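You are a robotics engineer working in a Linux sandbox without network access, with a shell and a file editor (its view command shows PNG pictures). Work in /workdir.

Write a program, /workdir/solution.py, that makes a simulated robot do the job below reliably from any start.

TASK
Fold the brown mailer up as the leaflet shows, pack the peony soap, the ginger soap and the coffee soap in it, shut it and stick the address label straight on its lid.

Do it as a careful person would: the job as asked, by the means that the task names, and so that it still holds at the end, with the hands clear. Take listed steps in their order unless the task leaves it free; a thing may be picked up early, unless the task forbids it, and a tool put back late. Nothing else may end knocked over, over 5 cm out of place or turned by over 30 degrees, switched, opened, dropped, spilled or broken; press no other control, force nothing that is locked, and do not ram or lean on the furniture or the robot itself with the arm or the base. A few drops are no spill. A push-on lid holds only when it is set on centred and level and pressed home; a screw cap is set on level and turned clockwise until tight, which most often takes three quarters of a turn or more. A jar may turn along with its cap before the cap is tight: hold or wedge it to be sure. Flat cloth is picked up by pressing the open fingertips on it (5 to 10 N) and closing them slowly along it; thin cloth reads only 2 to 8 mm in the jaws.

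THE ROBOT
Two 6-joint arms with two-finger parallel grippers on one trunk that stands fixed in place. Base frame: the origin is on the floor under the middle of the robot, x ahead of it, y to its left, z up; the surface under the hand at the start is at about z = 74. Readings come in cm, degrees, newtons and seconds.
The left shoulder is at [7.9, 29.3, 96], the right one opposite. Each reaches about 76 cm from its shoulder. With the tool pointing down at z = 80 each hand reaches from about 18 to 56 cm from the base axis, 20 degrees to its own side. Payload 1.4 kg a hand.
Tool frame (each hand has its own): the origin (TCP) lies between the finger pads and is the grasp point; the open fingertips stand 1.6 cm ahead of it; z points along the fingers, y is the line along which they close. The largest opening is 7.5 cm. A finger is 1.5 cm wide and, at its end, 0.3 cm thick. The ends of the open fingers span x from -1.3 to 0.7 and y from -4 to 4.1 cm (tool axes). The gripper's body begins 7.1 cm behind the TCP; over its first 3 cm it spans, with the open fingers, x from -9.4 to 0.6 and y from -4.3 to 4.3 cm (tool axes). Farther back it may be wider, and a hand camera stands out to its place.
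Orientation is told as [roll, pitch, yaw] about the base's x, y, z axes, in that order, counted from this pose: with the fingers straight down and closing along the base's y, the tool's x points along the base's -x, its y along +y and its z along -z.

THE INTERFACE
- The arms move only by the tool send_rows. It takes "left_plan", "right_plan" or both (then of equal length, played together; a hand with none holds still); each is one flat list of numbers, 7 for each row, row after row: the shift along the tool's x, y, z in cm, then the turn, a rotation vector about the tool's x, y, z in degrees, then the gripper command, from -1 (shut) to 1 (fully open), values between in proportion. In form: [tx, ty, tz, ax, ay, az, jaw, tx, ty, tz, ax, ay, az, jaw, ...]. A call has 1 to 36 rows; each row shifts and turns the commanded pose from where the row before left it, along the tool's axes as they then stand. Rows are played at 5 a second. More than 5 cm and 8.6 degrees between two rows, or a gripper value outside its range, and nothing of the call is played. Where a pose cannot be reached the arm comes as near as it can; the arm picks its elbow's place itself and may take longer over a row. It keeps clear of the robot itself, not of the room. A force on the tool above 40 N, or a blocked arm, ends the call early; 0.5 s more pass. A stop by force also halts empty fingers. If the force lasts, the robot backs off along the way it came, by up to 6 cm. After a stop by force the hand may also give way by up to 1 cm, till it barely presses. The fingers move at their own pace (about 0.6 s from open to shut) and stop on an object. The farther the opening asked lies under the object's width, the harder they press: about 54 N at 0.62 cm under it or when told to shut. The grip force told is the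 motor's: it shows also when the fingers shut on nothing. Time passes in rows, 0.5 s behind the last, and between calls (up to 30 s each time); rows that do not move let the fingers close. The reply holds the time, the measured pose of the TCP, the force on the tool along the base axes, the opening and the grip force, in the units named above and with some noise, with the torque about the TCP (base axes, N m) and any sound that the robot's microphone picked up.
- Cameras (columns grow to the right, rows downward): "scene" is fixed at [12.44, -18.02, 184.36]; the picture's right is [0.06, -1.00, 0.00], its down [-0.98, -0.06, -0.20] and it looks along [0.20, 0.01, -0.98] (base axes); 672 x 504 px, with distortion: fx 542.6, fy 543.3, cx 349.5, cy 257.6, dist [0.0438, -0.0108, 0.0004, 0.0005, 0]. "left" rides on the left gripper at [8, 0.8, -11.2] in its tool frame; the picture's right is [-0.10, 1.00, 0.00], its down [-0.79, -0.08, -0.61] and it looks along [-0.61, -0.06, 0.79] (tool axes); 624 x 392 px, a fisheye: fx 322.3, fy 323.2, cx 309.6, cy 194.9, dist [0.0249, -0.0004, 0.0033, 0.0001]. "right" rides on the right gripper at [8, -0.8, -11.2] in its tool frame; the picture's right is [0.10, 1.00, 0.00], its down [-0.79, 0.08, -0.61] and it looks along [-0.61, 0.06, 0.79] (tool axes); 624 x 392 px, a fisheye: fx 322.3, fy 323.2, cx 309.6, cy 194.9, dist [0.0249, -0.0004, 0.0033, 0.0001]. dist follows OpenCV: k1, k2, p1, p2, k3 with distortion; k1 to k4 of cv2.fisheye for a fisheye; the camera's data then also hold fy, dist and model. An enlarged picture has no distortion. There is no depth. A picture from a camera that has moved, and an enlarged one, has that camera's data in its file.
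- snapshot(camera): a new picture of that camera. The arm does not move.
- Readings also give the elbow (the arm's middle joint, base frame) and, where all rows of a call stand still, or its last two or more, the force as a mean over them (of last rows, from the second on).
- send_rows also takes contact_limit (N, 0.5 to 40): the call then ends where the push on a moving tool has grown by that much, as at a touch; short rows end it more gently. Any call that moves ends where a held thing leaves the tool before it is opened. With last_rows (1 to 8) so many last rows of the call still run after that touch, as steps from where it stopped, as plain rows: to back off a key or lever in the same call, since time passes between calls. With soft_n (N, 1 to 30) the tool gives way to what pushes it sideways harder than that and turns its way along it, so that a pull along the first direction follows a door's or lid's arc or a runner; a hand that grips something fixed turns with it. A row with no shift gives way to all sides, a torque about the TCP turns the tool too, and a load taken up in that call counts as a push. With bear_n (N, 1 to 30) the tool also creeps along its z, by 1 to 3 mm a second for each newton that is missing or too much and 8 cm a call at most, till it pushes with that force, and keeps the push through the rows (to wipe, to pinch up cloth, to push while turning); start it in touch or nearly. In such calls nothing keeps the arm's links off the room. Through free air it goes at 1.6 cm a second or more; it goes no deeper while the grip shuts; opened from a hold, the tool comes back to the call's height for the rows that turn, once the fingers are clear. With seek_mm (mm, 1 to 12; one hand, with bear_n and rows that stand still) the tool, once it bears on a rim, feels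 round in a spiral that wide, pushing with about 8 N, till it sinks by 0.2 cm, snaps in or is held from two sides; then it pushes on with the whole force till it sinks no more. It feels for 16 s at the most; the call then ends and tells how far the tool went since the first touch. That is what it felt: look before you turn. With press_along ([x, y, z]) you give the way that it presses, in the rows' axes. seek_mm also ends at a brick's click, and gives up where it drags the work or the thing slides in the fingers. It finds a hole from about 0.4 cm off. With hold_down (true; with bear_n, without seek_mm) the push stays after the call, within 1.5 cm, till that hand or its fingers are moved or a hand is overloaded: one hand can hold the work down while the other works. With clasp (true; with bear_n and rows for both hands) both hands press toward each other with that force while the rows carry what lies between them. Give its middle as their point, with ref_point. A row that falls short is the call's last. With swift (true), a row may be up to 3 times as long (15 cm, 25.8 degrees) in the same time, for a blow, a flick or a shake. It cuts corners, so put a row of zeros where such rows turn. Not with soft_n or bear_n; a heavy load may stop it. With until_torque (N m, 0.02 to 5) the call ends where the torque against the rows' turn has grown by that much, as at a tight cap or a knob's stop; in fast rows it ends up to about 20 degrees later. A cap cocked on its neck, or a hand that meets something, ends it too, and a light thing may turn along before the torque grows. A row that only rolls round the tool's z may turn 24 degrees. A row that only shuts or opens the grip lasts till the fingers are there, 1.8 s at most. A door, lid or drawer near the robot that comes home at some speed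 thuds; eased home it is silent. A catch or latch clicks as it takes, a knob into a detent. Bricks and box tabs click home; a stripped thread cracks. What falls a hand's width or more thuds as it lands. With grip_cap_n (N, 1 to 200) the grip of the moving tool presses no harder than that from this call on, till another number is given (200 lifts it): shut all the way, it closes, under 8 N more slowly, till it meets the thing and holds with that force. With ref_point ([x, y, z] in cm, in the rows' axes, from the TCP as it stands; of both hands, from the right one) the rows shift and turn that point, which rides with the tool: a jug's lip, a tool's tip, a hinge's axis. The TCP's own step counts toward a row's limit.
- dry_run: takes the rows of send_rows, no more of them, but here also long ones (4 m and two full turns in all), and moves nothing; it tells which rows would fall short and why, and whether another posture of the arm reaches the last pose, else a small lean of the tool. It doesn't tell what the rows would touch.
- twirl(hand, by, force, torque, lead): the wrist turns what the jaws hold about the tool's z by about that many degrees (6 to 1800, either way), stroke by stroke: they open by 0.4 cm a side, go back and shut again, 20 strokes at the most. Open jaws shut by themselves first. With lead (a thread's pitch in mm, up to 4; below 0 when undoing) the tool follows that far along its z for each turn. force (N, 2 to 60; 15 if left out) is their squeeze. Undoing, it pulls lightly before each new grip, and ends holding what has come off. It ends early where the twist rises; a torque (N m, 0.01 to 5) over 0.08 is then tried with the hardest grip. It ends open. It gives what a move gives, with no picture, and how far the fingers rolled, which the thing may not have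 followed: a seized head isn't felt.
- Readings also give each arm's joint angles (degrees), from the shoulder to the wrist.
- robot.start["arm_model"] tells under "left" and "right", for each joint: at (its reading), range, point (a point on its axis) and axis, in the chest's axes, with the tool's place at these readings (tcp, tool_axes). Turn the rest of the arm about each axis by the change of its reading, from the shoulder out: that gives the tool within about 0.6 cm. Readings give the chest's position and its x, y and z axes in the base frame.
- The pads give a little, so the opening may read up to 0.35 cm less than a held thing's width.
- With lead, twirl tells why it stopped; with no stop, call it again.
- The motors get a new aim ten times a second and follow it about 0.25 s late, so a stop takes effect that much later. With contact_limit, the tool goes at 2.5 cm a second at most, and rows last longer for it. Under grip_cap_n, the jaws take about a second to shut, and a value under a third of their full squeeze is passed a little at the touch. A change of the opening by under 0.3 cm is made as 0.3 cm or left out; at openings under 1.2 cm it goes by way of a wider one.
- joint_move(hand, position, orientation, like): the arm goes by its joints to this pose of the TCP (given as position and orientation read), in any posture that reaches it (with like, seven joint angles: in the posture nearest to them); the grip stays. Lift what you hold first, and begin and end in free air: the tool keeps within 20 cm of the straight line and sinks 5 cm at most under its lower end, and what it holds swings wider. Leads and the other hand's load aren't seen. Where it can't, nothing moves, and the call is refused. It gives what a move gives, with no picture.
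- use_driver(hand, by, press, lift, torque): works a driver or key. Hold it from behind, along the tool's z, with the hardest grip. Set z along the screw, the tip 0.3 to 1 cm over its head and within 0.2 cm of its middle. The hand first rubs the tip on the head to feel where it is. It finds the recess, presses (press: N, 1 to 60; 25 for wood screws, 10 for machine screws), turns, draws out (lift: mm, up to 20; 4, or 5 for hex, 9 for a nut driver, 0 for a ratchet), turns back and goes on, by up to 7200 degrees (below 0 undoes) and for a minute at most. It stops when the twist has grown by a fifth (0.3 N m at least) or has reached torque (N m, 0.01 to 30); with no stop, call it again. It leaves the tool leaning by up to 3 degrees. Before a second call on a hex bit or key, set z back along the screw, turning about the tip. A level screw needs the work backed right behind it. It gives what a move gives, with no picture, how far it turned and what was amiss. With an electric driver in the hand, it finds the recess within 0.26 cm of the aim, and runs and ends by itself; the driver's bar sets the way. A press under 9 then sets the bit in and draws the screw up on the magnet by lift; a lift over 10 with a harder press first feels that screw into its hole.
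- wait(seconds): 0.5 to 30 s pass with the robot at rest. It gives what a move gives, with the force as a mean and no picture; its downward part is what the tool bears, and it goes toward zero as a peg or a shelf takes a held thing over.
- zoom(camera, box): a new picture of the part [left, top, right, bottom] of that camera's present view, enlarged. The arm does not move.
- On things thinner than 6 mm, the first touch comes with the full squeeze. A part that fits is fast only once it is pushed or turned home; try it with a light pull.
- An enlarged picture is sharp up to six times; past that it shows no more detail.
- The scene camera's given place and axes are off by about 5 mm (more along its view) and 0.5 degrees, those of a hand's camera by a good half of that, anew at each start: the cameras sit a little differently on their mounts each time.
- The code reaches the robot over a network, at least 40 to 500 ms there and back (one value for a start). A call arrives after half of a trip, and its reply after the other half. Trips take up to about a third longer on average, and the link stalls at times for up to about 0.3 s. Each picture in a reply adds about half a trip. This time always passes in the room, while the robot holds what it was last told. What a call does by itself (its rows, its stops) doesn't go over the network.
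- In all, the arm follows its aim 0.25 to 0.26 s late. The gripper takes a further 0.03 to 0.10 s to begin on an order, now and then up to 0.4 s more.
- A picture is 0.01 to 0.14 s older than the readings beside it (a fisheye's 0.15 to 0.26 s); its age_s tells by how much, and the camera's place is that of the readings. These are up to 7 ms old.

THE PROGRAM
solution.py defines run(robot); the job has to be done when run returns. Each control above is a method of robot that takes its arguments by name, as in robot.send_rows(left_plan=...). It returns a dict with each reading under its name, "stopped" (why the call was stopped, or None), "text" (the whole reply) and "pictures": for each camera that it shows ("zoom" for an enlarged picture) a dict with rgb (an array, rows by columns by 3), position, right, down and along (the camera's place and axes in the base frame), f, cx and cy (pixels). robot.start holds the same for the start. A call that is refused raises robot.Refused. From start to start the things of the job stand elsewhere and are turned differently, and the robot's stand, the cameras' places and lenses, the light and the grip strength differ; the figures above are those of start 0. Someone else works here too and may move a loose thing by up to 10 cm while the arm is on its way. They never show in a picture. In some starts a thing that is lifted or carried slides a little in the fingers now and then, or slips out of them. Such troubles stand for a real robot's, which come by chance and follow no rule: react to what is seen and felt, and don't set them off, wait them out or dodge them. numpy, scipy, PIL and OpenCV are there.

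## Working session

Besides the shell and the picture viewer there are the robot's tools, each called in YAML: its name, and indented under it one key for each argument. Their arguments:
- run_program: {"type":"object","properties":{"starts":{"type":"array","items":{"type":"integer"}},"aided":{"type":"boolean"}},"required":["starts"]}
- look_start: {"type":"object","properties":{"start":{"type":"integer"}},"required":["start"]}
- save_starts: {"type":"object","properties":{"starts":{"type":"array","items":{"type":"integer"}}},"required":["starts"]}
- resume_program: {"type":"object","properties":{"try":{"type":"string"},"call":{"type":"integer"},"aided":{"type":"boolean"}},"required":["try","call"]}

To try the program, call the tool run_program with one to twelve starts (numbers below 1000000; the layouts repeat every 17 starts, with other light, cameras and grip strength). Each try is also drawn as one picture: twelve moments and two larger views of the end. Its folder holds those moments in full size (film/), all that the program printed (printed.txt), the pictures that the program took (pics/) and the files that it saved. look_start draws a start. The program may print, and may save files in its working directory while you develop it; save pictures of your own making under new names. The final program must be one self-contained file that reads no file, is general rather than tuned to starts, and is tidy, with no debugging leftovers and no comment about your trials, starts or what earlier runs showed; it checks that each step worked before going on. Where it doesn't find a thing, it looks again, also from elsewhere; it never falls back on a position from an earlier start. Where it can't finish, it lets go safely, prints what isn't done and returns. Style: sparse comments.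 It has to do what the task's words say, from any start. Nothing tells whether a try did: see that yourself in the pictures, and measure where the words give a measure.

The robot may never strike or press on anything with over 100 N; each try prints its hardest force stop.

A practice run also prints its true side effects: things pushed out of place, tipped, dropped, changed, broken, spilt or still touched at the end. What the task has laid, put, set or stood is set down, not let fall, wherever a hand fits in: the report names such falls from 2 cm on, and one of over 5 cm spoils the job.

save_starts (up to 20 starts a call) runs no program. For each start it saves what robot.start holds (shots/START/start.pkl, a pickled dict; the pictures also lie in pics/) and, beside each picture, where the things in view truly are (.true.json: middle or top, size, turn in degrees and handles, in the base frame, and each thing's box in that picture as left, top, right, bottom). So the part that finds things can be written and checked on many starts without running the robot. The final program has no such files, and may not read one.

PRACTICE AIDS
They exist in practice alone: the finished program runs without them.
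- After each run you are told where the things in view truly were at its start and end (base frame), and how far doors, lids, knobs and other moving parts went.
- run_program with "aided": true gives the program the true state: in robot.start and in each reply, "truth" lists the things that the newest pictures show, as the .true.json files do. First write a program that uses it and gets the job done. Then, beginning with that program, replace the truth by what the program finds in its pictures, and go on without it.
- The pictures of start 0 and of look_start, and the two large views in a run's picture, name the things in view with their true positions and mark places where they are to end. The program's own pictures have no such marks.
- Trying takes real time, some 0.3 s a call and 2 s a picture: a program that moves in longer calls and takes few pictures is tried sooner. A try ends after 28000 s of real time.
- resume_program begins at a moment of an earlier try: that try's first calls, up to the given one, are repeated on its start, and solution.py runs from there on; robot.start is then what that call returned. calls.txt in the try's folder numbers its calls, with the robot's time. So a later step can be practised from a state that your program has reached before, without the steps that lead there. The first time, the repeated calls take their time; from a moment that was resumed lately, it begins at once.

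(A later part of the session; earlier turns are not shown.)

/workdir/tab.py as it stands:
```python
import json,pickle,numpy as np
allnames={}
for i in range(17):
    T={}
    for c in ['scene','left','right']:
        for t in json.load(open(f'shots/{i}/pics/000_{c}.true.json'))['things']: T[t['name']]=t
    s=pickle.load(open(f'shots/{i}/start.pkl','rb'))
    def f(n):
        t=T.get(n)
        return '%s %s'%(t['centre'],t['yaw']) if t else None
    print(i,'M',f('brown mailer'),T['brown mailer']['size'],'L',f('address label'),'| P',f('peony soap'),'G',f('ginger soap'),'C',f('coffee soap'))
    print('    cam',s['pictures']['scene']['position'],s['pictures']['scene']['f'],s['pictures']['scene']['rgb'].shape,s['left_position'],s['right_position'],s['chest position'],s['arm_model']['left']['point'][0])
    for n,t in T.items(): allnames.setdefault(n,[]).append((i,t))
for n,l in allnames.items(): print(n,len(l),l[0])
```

View /workdir/pics/leaf.png

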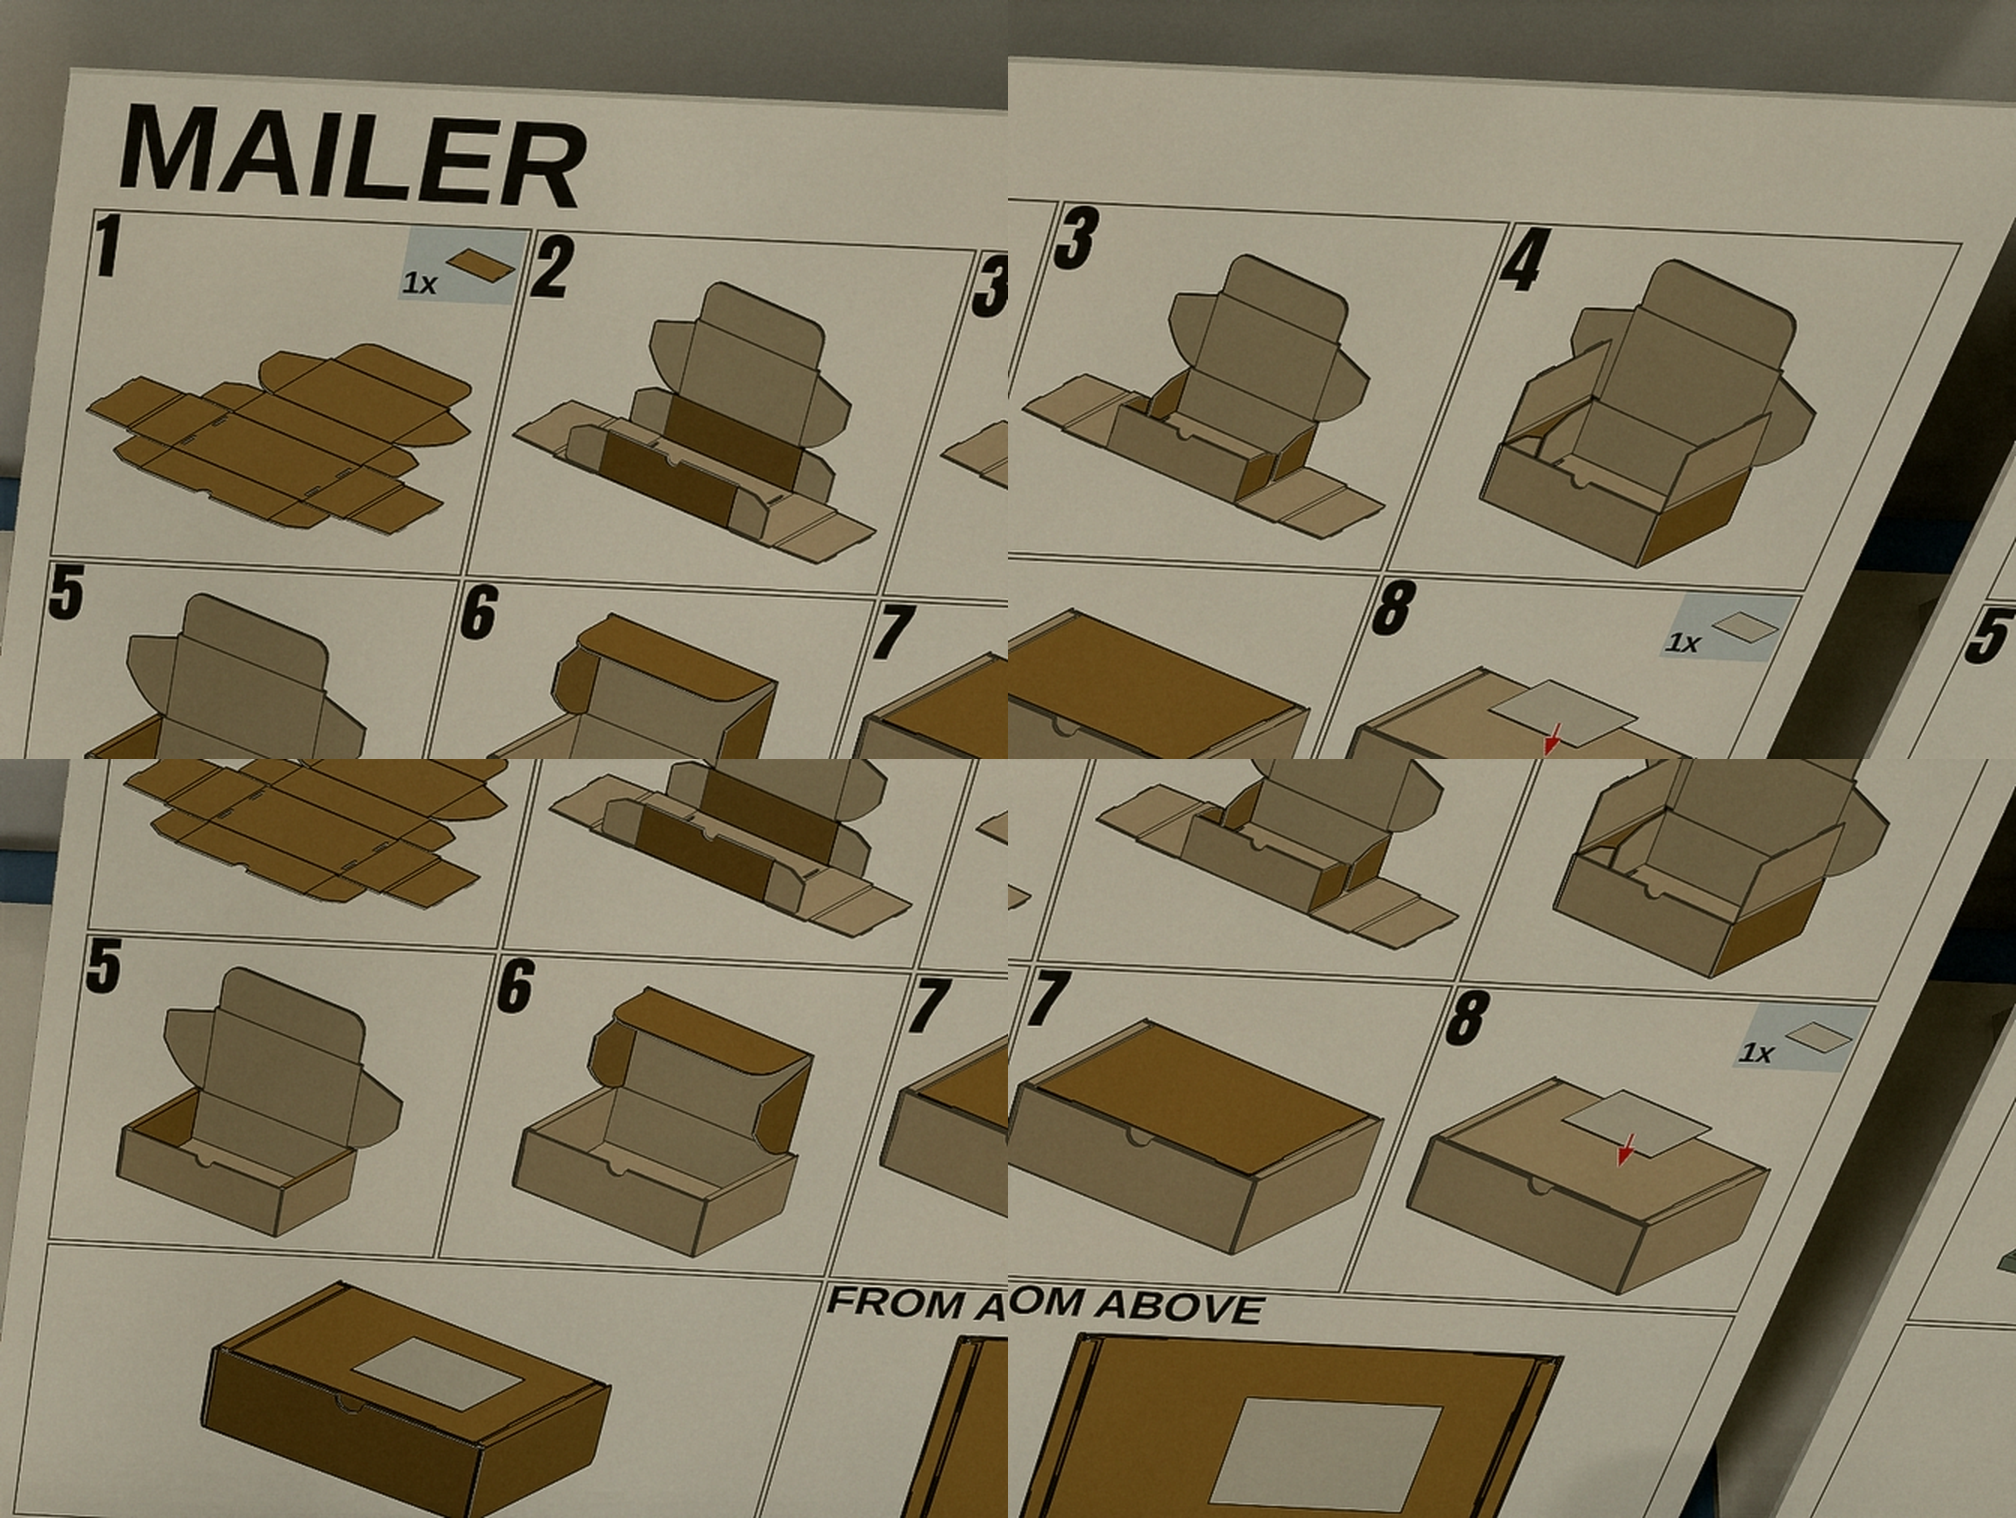

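View /workdir/pics/leaf2.png

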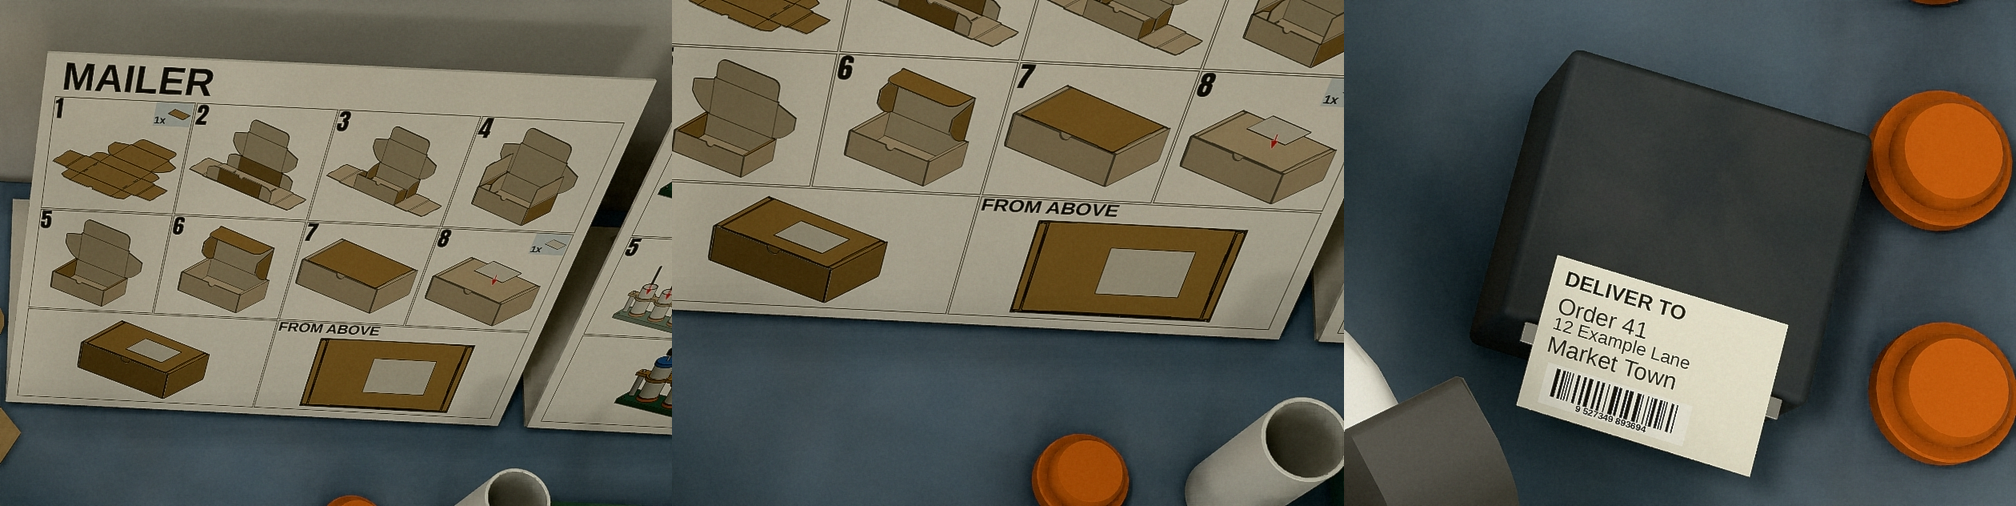

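```bash
mkdir -p /workdir/src /workdir/exp; cd /workdir; cat > solution.py <<'E'
import numpy as np, pickle, os, time
from scipy.spatial.transform import Rotation as Rot
R0=np.diag([-1.,1,-1])
def ori(o): return Rot.from_euler('xyz',o,degrees=True).as_matrix()@R0
def rows(p0,R0_,p1,R1,g,n=None):
    p0=np.array(p0,float);p1=np.array(p1,float)
    rv=Rot.from_matrix(R0_.T@R1).as_rotvec()
    if n is None: n=int(max(1,np.ceil(np.linalg.norm(p1-p0)/3),np.ceil(np.degrees(np.linalg.norm(rv))/8)))
    out=[];R=R0_
    for i in range(n):
        out+=list(R.T@(p1-p0)/n)+list(np.degrees(rv)/n)+[g]
        R=R@Rot.from_rotvec(rv/n).as_matrix()
    return [float(x) for x in out]
def show(r,tag):
    print(tag,r['time'],r['stopped'],list(r.get('pictures',{})),*[(r[h+'_position'],r[h+'_orientation'],r[h+'_wrist_force'],r[h+'_width']) for h in('left','right')])
def run(robot):
    print(os.getcwd(),os.listdir('.'),os.path.exists('/workdir/tab.py'))
    s=robot.start
    t=time.time()
    P={h:np.array(s[h+'_position']) for h in('left','right')};R={h:ori(s[h+'_orientation']) for h in P}
    def go(pl,ol,pr,o_r,g=1,n=14):
        r=robot.send_rows(left_plan=rows(P['left'],R['left'],pl,ori(ol),g,n),right_plan=rows(P['right'],R['right'],pr,ori(o_r),g,n))
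        P['left']=np.array(pl,float);P['right']=np.array(pr,float);R['left']=ori(ol);R['right']=ori(o_r)
        show(r,f'go {pl} {pr}');print(time.time()-t);return r
    r=go([25,45,100],[0,0,0],[25,-50,105],[0,0,0]); print(r['text'])
    for i in range(3):
        r=robot.send_rows(left_plan=[0,0,0,0,0,0,1]*2,right_plan=[0,0,0,0,0,0,1]*2);show(r,'still')
    r=robot.snapshot(camera='scene');print(r.keys(),r['text'],time.time()-t)
    for b in ([170,70,300,190],[280,70,410,190],[170,180,300,300],[280,180,410,300],[170,70,410,300]):
        robot.zoom(camera='scene',box=b)
    r=go([35,30,100],[0,0,0],[35,-20,110],[0,-90,90],n=20)
    r=robot.snapshot(camera='scene')
    robot.zoom(camera='scene',box=[270,140,470,300])
    r=go([35,30,100],[0,0,0],[35,-20,110],[90,0,0],n=20)
    r=robot.snapshot(camera='scene')
    robot.zoom(camera='scene',box=[270,140,470,300])
    r=go([35,30,100],[0,0,0],[35,-20,110],[0,-90,90],g=-1,n=20)
    robot.zoom(camera='scene',box=[270,140,470,300])
    robot.snapshot(camera='right')
    print(robot.dry_run(left_plan=[-50,0,20,0,0,0,1])['text'])
    print(time.time()-t)
E
```

```text
(no output)
```

run_program:
  starts: [0]

```text
start 0: the program ran to its end; ended at 25 s after 20 calls; force stops 0; side effects: none; picture: runs/004_start0/film.png
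truly, at the start (base frame, cm): brown mailer middle [45.0, -3.6, 74.1], turned -120.0 degrees; peony soap middle [26.4, 17.3, 75.0], turned 1.0 degrees; brown mailer inside top [45.4, -3.8, 74.3], turned -120.0 degrees; ginger soap middle [38.5, 25.2, 75.0], turned -83.0 degrees; coffee soap middle [50.2, 24.1, 75.0], turned 161.0 degrees; address label middle [28.6, -42.6, 81.6], turned -104.0 degrees; brown mailer left front ear middle [43.8, 12.4, 74.1], turned to -0.0 degrees (shut 90.0, open 0.0); brown mailer right front ear middle [30.5, -10.3, 74.1], turned to -0.0 degrees (shut 90.0, open 0.0); brown mailer right wall top middle [35.9, -19.1, 74.1], turned to 0.0 degrees (shut 90.0, open 0.0); brown mailer right outer wall middle [37.8, -15.9, 74.1], turned to -0.0 degrees (shut 90.0, open 0.0); brown mailer front wall middle [37.0, 1.1, 74.1], turned to 0.0 degrees (shut 90.0, open 0.0); brown mailer right inner wall middle [34.0, -22.3, 74.1], turned to 0.0 degrees (shut 90.0, open 0.0); brown mailer left outer wall middle [52.3, 8.7, 74.1], turned to -0.0 degrees (shut 90.0, open 0.0); brown mailer left wall top middle [54.1, 11.9, 74.1], turned to 0.0 degrees (shut 90.0, open 0.0); brown mailer left inner wall middle [56.0, 15.1, 74.1], turned to 0.0 degrees (shut 90.0, open 0.0); brown mailer right back ear middle [46.3, -19.6, 74.1], turned to 0.0 degrees (shut 90.0, open 0.0)
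truly, at the end (base frame, cm): brown mailer middle [45.0, -3.6, 74.1], turned -120.0 degrees; peony soap middle [26.4, 17.3, 75.0], turned 1.0 degrees; brown mailer inside top [45.4, -3.8, 74.3], turned -120.0 degrees; ginger soap middle [38.5, 25.2, 75.0], turned -83.0 degrees; coffee soap middle [50.2, 24.1, 75.0], turned 161.0 degrees; address label middle [28.6, -42.6, 81.6], turned -104.0 degrees; brown mailer left front ear middle [43.8, 12.4, 74.1], turned to -0.0 degrees (shut 90.0, open 0.0); brown mailer left inner wall middle [56.0, 15.1, 74.1], turned to 0.0 degrees (shut 90.0, open 0.0); brown mailer left wall top middle [54.1, 11.9, 74.1], turned to 0.0 degrees (shut 90.0, open 0.0); brown mailer left outer wall middle [52.3, 8.7, 74.1], turned to -0.0 degrees (shut 90.0, open 0.0); brown mailer right outer wall middle [37.8, -15.9, 74.1], turned to -0.0 degrees (shut 90.0, open 0.0); brown mailer right front ear middle [30.5, -10.3, 74.1], turned to -0.0 degrees (shut 90.0, open 0.0); brown mailer right wall top middle [35.9, -19.1, 74.1], turned to 0.0 degrees (shut 90.0, open 0.0); brown mailer front wall middle [37.0, 1.1, 74.1], turned to 0.0 degrees (shut 90.0, open 0.0); brown mailer right back ear middle [46.3, -19.6, 74.1], turned to 0.0 degrees (shut 90.0, open 0.0); brown mailer right inner wall middle [34.0, -22.3, 74.1], turned to 0.0 degrees (shut 90.0, open 0.0)
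truly, parts that move: brown mailer left front ear turns from 90 (shut) to 0 (open) degrees: -0 at the start, -0 to -0 on the way, -0 at the end; brown mailer right front ear turns from 90 (shut) to 0 (open) degrees: -0 at the start, -0 to -0 on the way, -0 at the end; brown mailer right wall top turns from 90 (shut) to 0 (open) degrees: 0 at the start, 0 to 0 on the way, 0 at the end; brown mailer right outer wall turns from 90 (shut) to 0 (open) degrees: -0 at the start, -0 to -0 on the way, -0 at the end; brown mailer front wall turns from 90 (shut) to 0 (open) degrees: 0 at the start, 0 to 0 on the way, 0 at the end; brown mailer right inner wall turns from 90 (shut) to 0 (open) degrees: 0 at the start, 0 to 0 on the way, 0 at the end; brown mailer left outer wall turns from 90 (shut) to 0 (open) degrees: -0 at the start, -0 to -0 on the way, -0 at the end; brown mailer left wall top turns from 90 (shut) to 0 (open) degrees: 0 at the start, 0 to 0 on the way, 0 at the end
'printed.txt', 'pics'] True
go [25, 45, 100] [25, -50, 105] 2.9 None [] ([27.73, 39.3, 98.69], [0.6, -0.1, 1.3], [3.2, 1.0, 1.2], 7.5) ([26.84, -40.44, 103.32], [-1.0, -1.4, -0.7], [-4.5, 3.6, -5.0], 7.5)
3.1607470512390137
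time: 2.9
left_position: [27.73, 39.3, 98.69]
left_orientation: [0.6, -0.1, 1.3]
left_wrist_force: [3.2, 1.0, 1.2]
left_torque: [0.05, -0.07, 0.09]
left_width: 7.5
left_gripper_force: 0.0
left_joint angles: [-19.5, 0.9, 0.0, 102.1, 76.7, 90.5, -18.2]
left_elbow: [8.29, 30.8, 122.38]
right_position: [26.84, -40.44, 103.32]
right_orientation: [-1.0, -1.4, -0.7]
right_wrist_force: [-4.5, 3.6, -5.0]
right_torque: [-0.12, -0.17, -0.09]
right_width: 7.5
right_gripper_force: 0.1
right_joint angles: [-22.3, -0.1, 0.0, 92.3, 86.2, 90.4, -21.7]
right_elbow: [7.78, -30.69, 122.39]
right hand out of reach, approached as far as the arm can: row 11 (row 11: joint 4 at its end (1 is at the shoulder); short by 1.8 cm and 0.0 degrees)
left joints allow a turn about the tool's z of: [100.0, -150.0]
right joints allow a turn about the tool's z of: [120.0, -60.0]
chest position: [0.01, -0.01, 95.99]
chest axes: [[1.0, 0.0, 0.0], [0.0, 1.0, 0.0], [0.0, 0.0, 1.0]]
still 4.0 None [] ([27.62, 39.39, 98.71], [0.4, 0.1, 0.0], [3.7, 0.4, -0.2], 7.5) ([26.85, -40.47, 103.33], [-1.0, -1.4, -0.4], [-3.4, 2.4, -4.5], 7.5)
still 5.1 None [] ([27.62, 39.39, 98.72], [0.4, 0.1, 0.0], [4.5, 0.1, 0.7], 7.5) ([26.86, -40.47, 103.34], [-1.0, -1.4, -0.4], [-3.2, 2.1, -4.0], 7.5)
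still 6.2 None [] ([27.61, 39.39, 98.72], [0.4, 0.0, 0.0], [4.3, -0.4, 1.2], 7.5) ([26.87, -40.47, 103.34], [-1.0, -1.4, -0.4], [-3.4, 2.3, -4.5], 7.5)
dict_keys(['stopped', 'text', 'taken', 'pictures']) taken 8.31177020072937
go [35, 30, 100] [35, -20, 110] 13.1 None [] ([37.14, 24.43, 99.18], [-0.4, -1.0, -0.7], [-7.8, 1.7, -4.8], 7.5) ([36.5, -10.88, 107.78], [56.6, -87.2, 31.5], [0.1, -1.0, 2.5], 7.5)
19.110055446624756
go [35, 30, 100] [35, -20, 110] 18.5 None [] ([37.11, 24.37, 99.23], [-0.3, -0.8, -0.4], [-7.4, 2.6, -3.2], 7.5) ([36.52, -10.28, 109.07], [90.0, -3.4, -0.6], [-0.2, 1.1, 2.0], 7.5)
26.972495555877686
go [35, 30, 100] [35, -20, 110] 23.9 None [] ([37.14, 24.31, 99.25], [-0.3, -0.9, -0.3], [-7.3, 2.9, -2.7], 0.0) ([36.74, -10.45, 108.48], [87.6, -87.5, 2.0], [5.9, -1.0, 0.9], 0.0)
34.81502437591553
left hand would fall short: row 1 (row 1: joint 4 at its end (1 is at the shoulder); short by 43.1 cm and 0.0 degrees; no clear posture reaches the last pose from here)
39.40482139587402
```

```bash
cd /workdir; cat > mont.py <<'E'
import sys,glob
from PIL import Image,ImageDraw
def mont(fs,out,cols=3,w=None):
    ims=[Image.open(f).convert('RGB') for f in fs]
    if w: ims=[i.resize((w,int(i.height*w/i.width)),Image.LANCZOS) for i in ims]
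    W=max(i.width for i in ims);H=max(i.height for i in ims)
    M=Image.new('RGB',(W*min(cols,len(ims)),H*((len(ims)+cols-1)//cols)))
    for j,(i,f) in enumerate(zip(ims,fs)):
        ImageDraw.Draw(i).text((3,3),f.split('/')[-1],fill=(255,255,0))
        M.paste(i,((j%cols)*W,(j//cols)*H))
    M.save(out)
if __name__=='__main__':
    a=sys.argv[1:]
    mont(a[3:],a[0],int(a[1]),int(a[2]) or None)
E
ls runs/004_start0/pics/*.png; head -3 runs/004_start0/printed.txt; P=runs/004_start0/pics; python3 mont.py pics/a.png 3 0 $(ls $P/*.png | tail -n +4| head -6); python3 mont.py pics/b.png 3 0 $(ls $P/*.png | tail -n 6)
```

```text
runs/004_start0/pics/000_left.png
runs/004_start0/pics/000_right.png
runs/004_start0/pics/000_scene.png
runs/004_start0/pics/006_scene.png
runs/004_start0/pics/007_zoom.png
runs/004_start0/pics/008_zoom.png
runs/004_start0/pics/009_zoom.png
runs/004_start0/pics/010_zoom.png
runs/004_start0/pics/011_zoom.png
runs/004_start0/pics/014_scene.png
runs/004_start0/pics/015_zoom.png
runs/004_start0/pics/018_scene.png
runs/004_start0/pics/019_zoom.png
runs/004_start0/pics/022_zoom.png
runs/004_start0/pics/023_right.png
/workdir/runs/004_start0 ['.link', 'solution.py', 'printed.txt', 'pics'] True
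go [25, 45, 100] [25, -50, 105] 2.9 None [] ([27.73, 39.3, 98.69], [0.6, -0.1, 1.3], [3.2, 1.0, 1.2], 7.5) ([26.84, -40.44, 103.32], [-1.0, -1.4, -0.7], [-4.5, 3.6, -5.0], 7.5)
3.1607470512390137
```

View /workdir/pics/a.png

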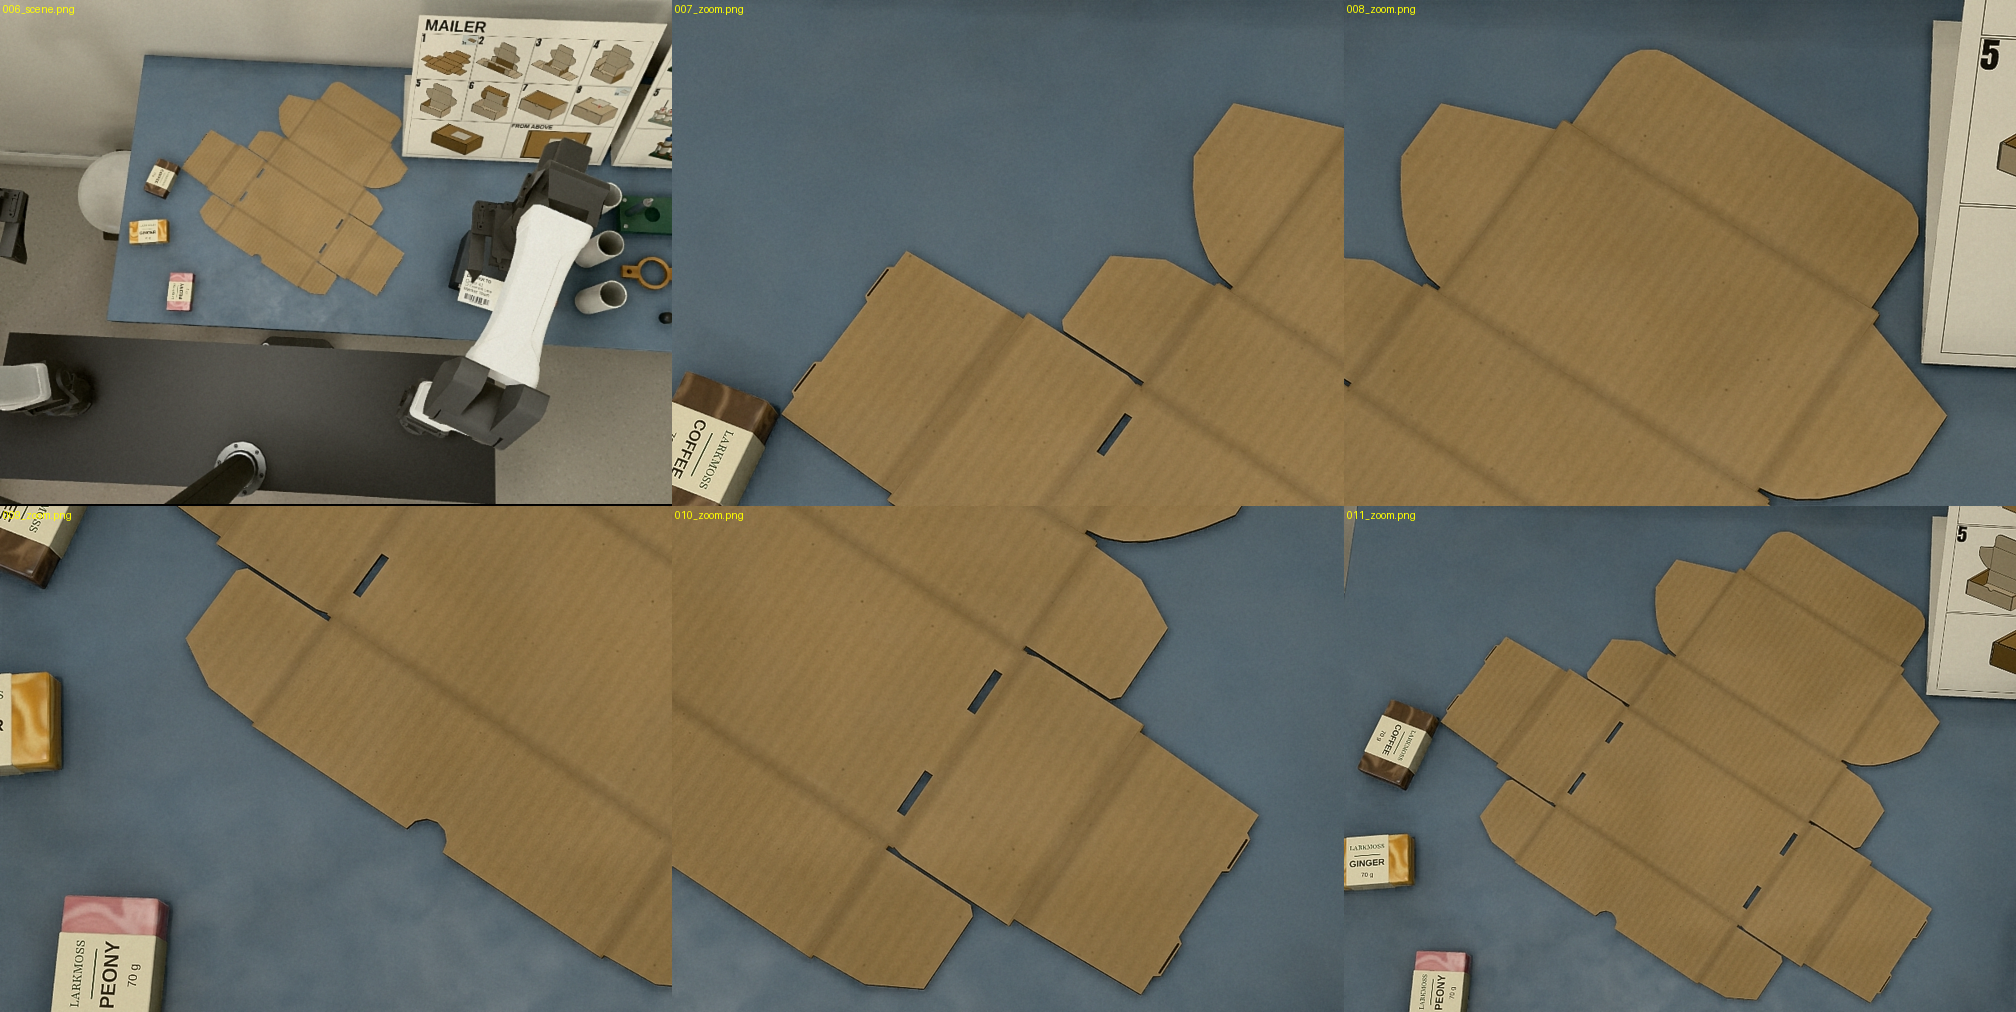

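View /workdir/pics/b.png

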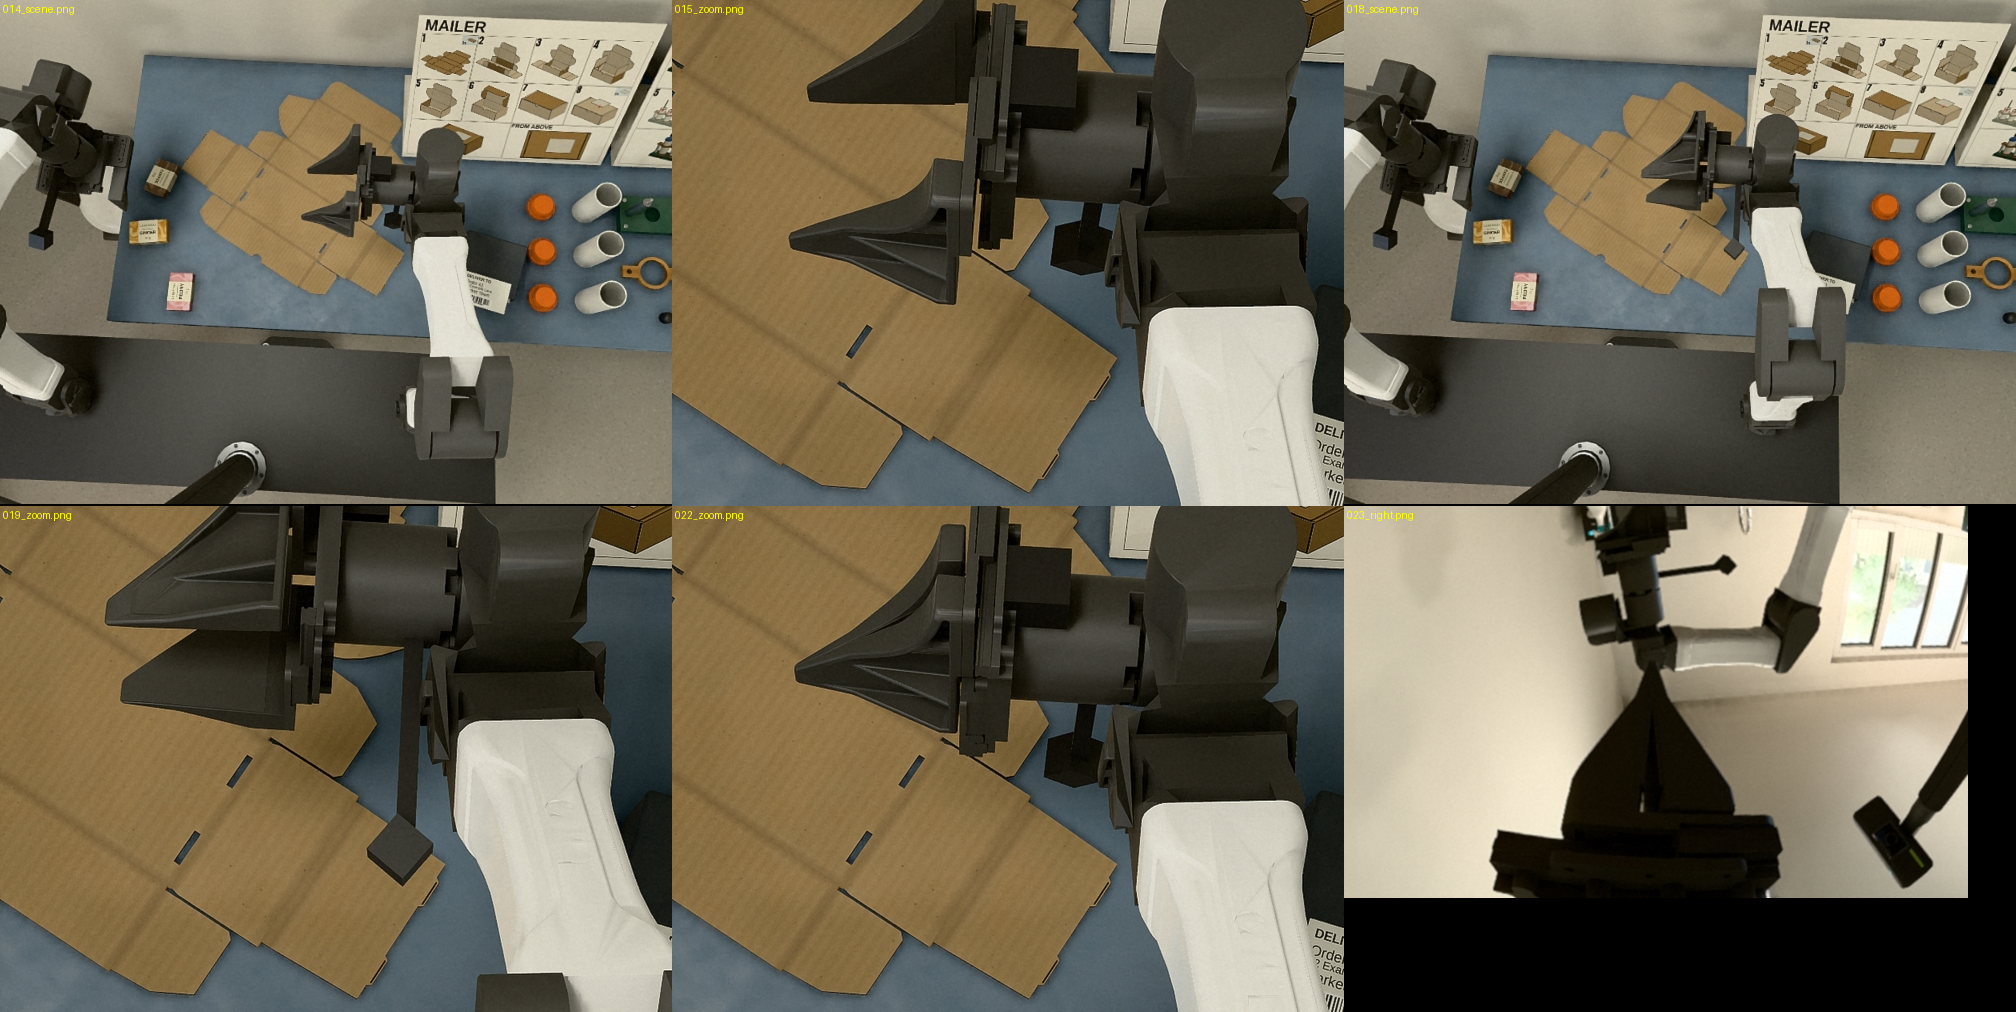

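```bash
cd /workdir; cat > rect0.py <<'E'
import numpy as np,cv2,json,glob
from scipy.spatial.transform import Rotation as Rot
def load(f):
    c=json.load(open(f.replace('.png','.json')));c['rgb']=cv2.imread(f);return c
def proj(c,P):
    d=P-np.array(c['position']);x=d@c['right'];y=d@c['down'];z=d@c['along']
    return np.stack([c['cx']+c['f']*x/z,c['cy']+c['f']*y/z],-1)
th=np.radians(-30.4);S=30
X,Y=np.meshgrid(np.arange(33,-15,-1/S),np.arange(27,-27,-1/S),indexing='ij')
P=np.stack([45+X*np.cos(th)-Y*np.sin(th),-3.6+X*np.sin(th)+Y*np.cos(th),74.3+0*X],-1)
out=np.zeros(X.shape+(3,),np.uint8)
for n in ['011','007','008','009','010']:
    c=load(f'runs/004_start0/pics/{n}_zoom.png');uv=proj(c,P).astype(np.float32)
    m=(uv[...,0]>1)&(uv[...,0]<670)&(uv[...,1]>1)&(uv[...,1]<504)
    out[m]=cv2.remap(c['rgb'],uv[...,0],uv[...,1],cv2.INTER_CUBIC)[m]
cv2.imwrite('pics/blank_raw.png',out)
for x in range(-15,34,5):
    cv2.line(out,(0,(33-x)*S),(20,(33-x)*S),(0,255,255));cv2.putText(out,str(x),(22,(33-x)*S+4),0,.5,(0,255,255))
for y in range(-25,26,5):
    cv2.line(out,((27-y)*S,0),((27-y)*S,20),(0,255,255));cv2.putText(out,str(y),((27-y)*S,35),0,.5,(0,255,255))
cv2.imwrite('pics/blank.png',out)
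# gripper
R0=np.diag([-1.,1,-1])
outs=[]
for n,p,o,ax,off in [('015',[36.5,-10.88,107.78],[56.6,-87.2,31.5],1,0),('019',[36.52,-10.28,109.07],[90,-3.4,-.6],0,3.75),('022',[36.74,-10.45,108.48],[87.6,-87.5,2.0],1,0)]:
    R=Rot.from_euler('xyz',o,degrees=True).as_matrix()@R0
    c=load(f'runs/004_start0/pics/{n}_zoom.png')
    A,Z=np.meshgrid(np.arange(-12,12,1/25),np.arange(4,-22,-1/25),indexing='ij')
    P=np.array(p)+A[...,None]*R[:,ax]+Z[...,None]*R[:,2]+off*R[:,1-ax]*np.sign(R[2,1-ax])
    uv=proj(c,P).astype(np.float32)
    im=cv2.remap(c['rgb'],uv[...,0],uv[...,1],cv2.INTER_CUBIC)
    im=(255*(im/255.)**.6).astype(np.uint8)
    for a in range(-12,12,2):
        for z in range(4,-22,-2): cv2.circle(im,((4-z)*25,(a+12)*25),2 if a*z else 3,(0,255,255) if a*z else (0,0,255),-1)
    outs.append(im)
cv2.imwrite('pics/grip.png',np.hstack(outs))
E
python3 rect0.py
```

```text
(no output)
```

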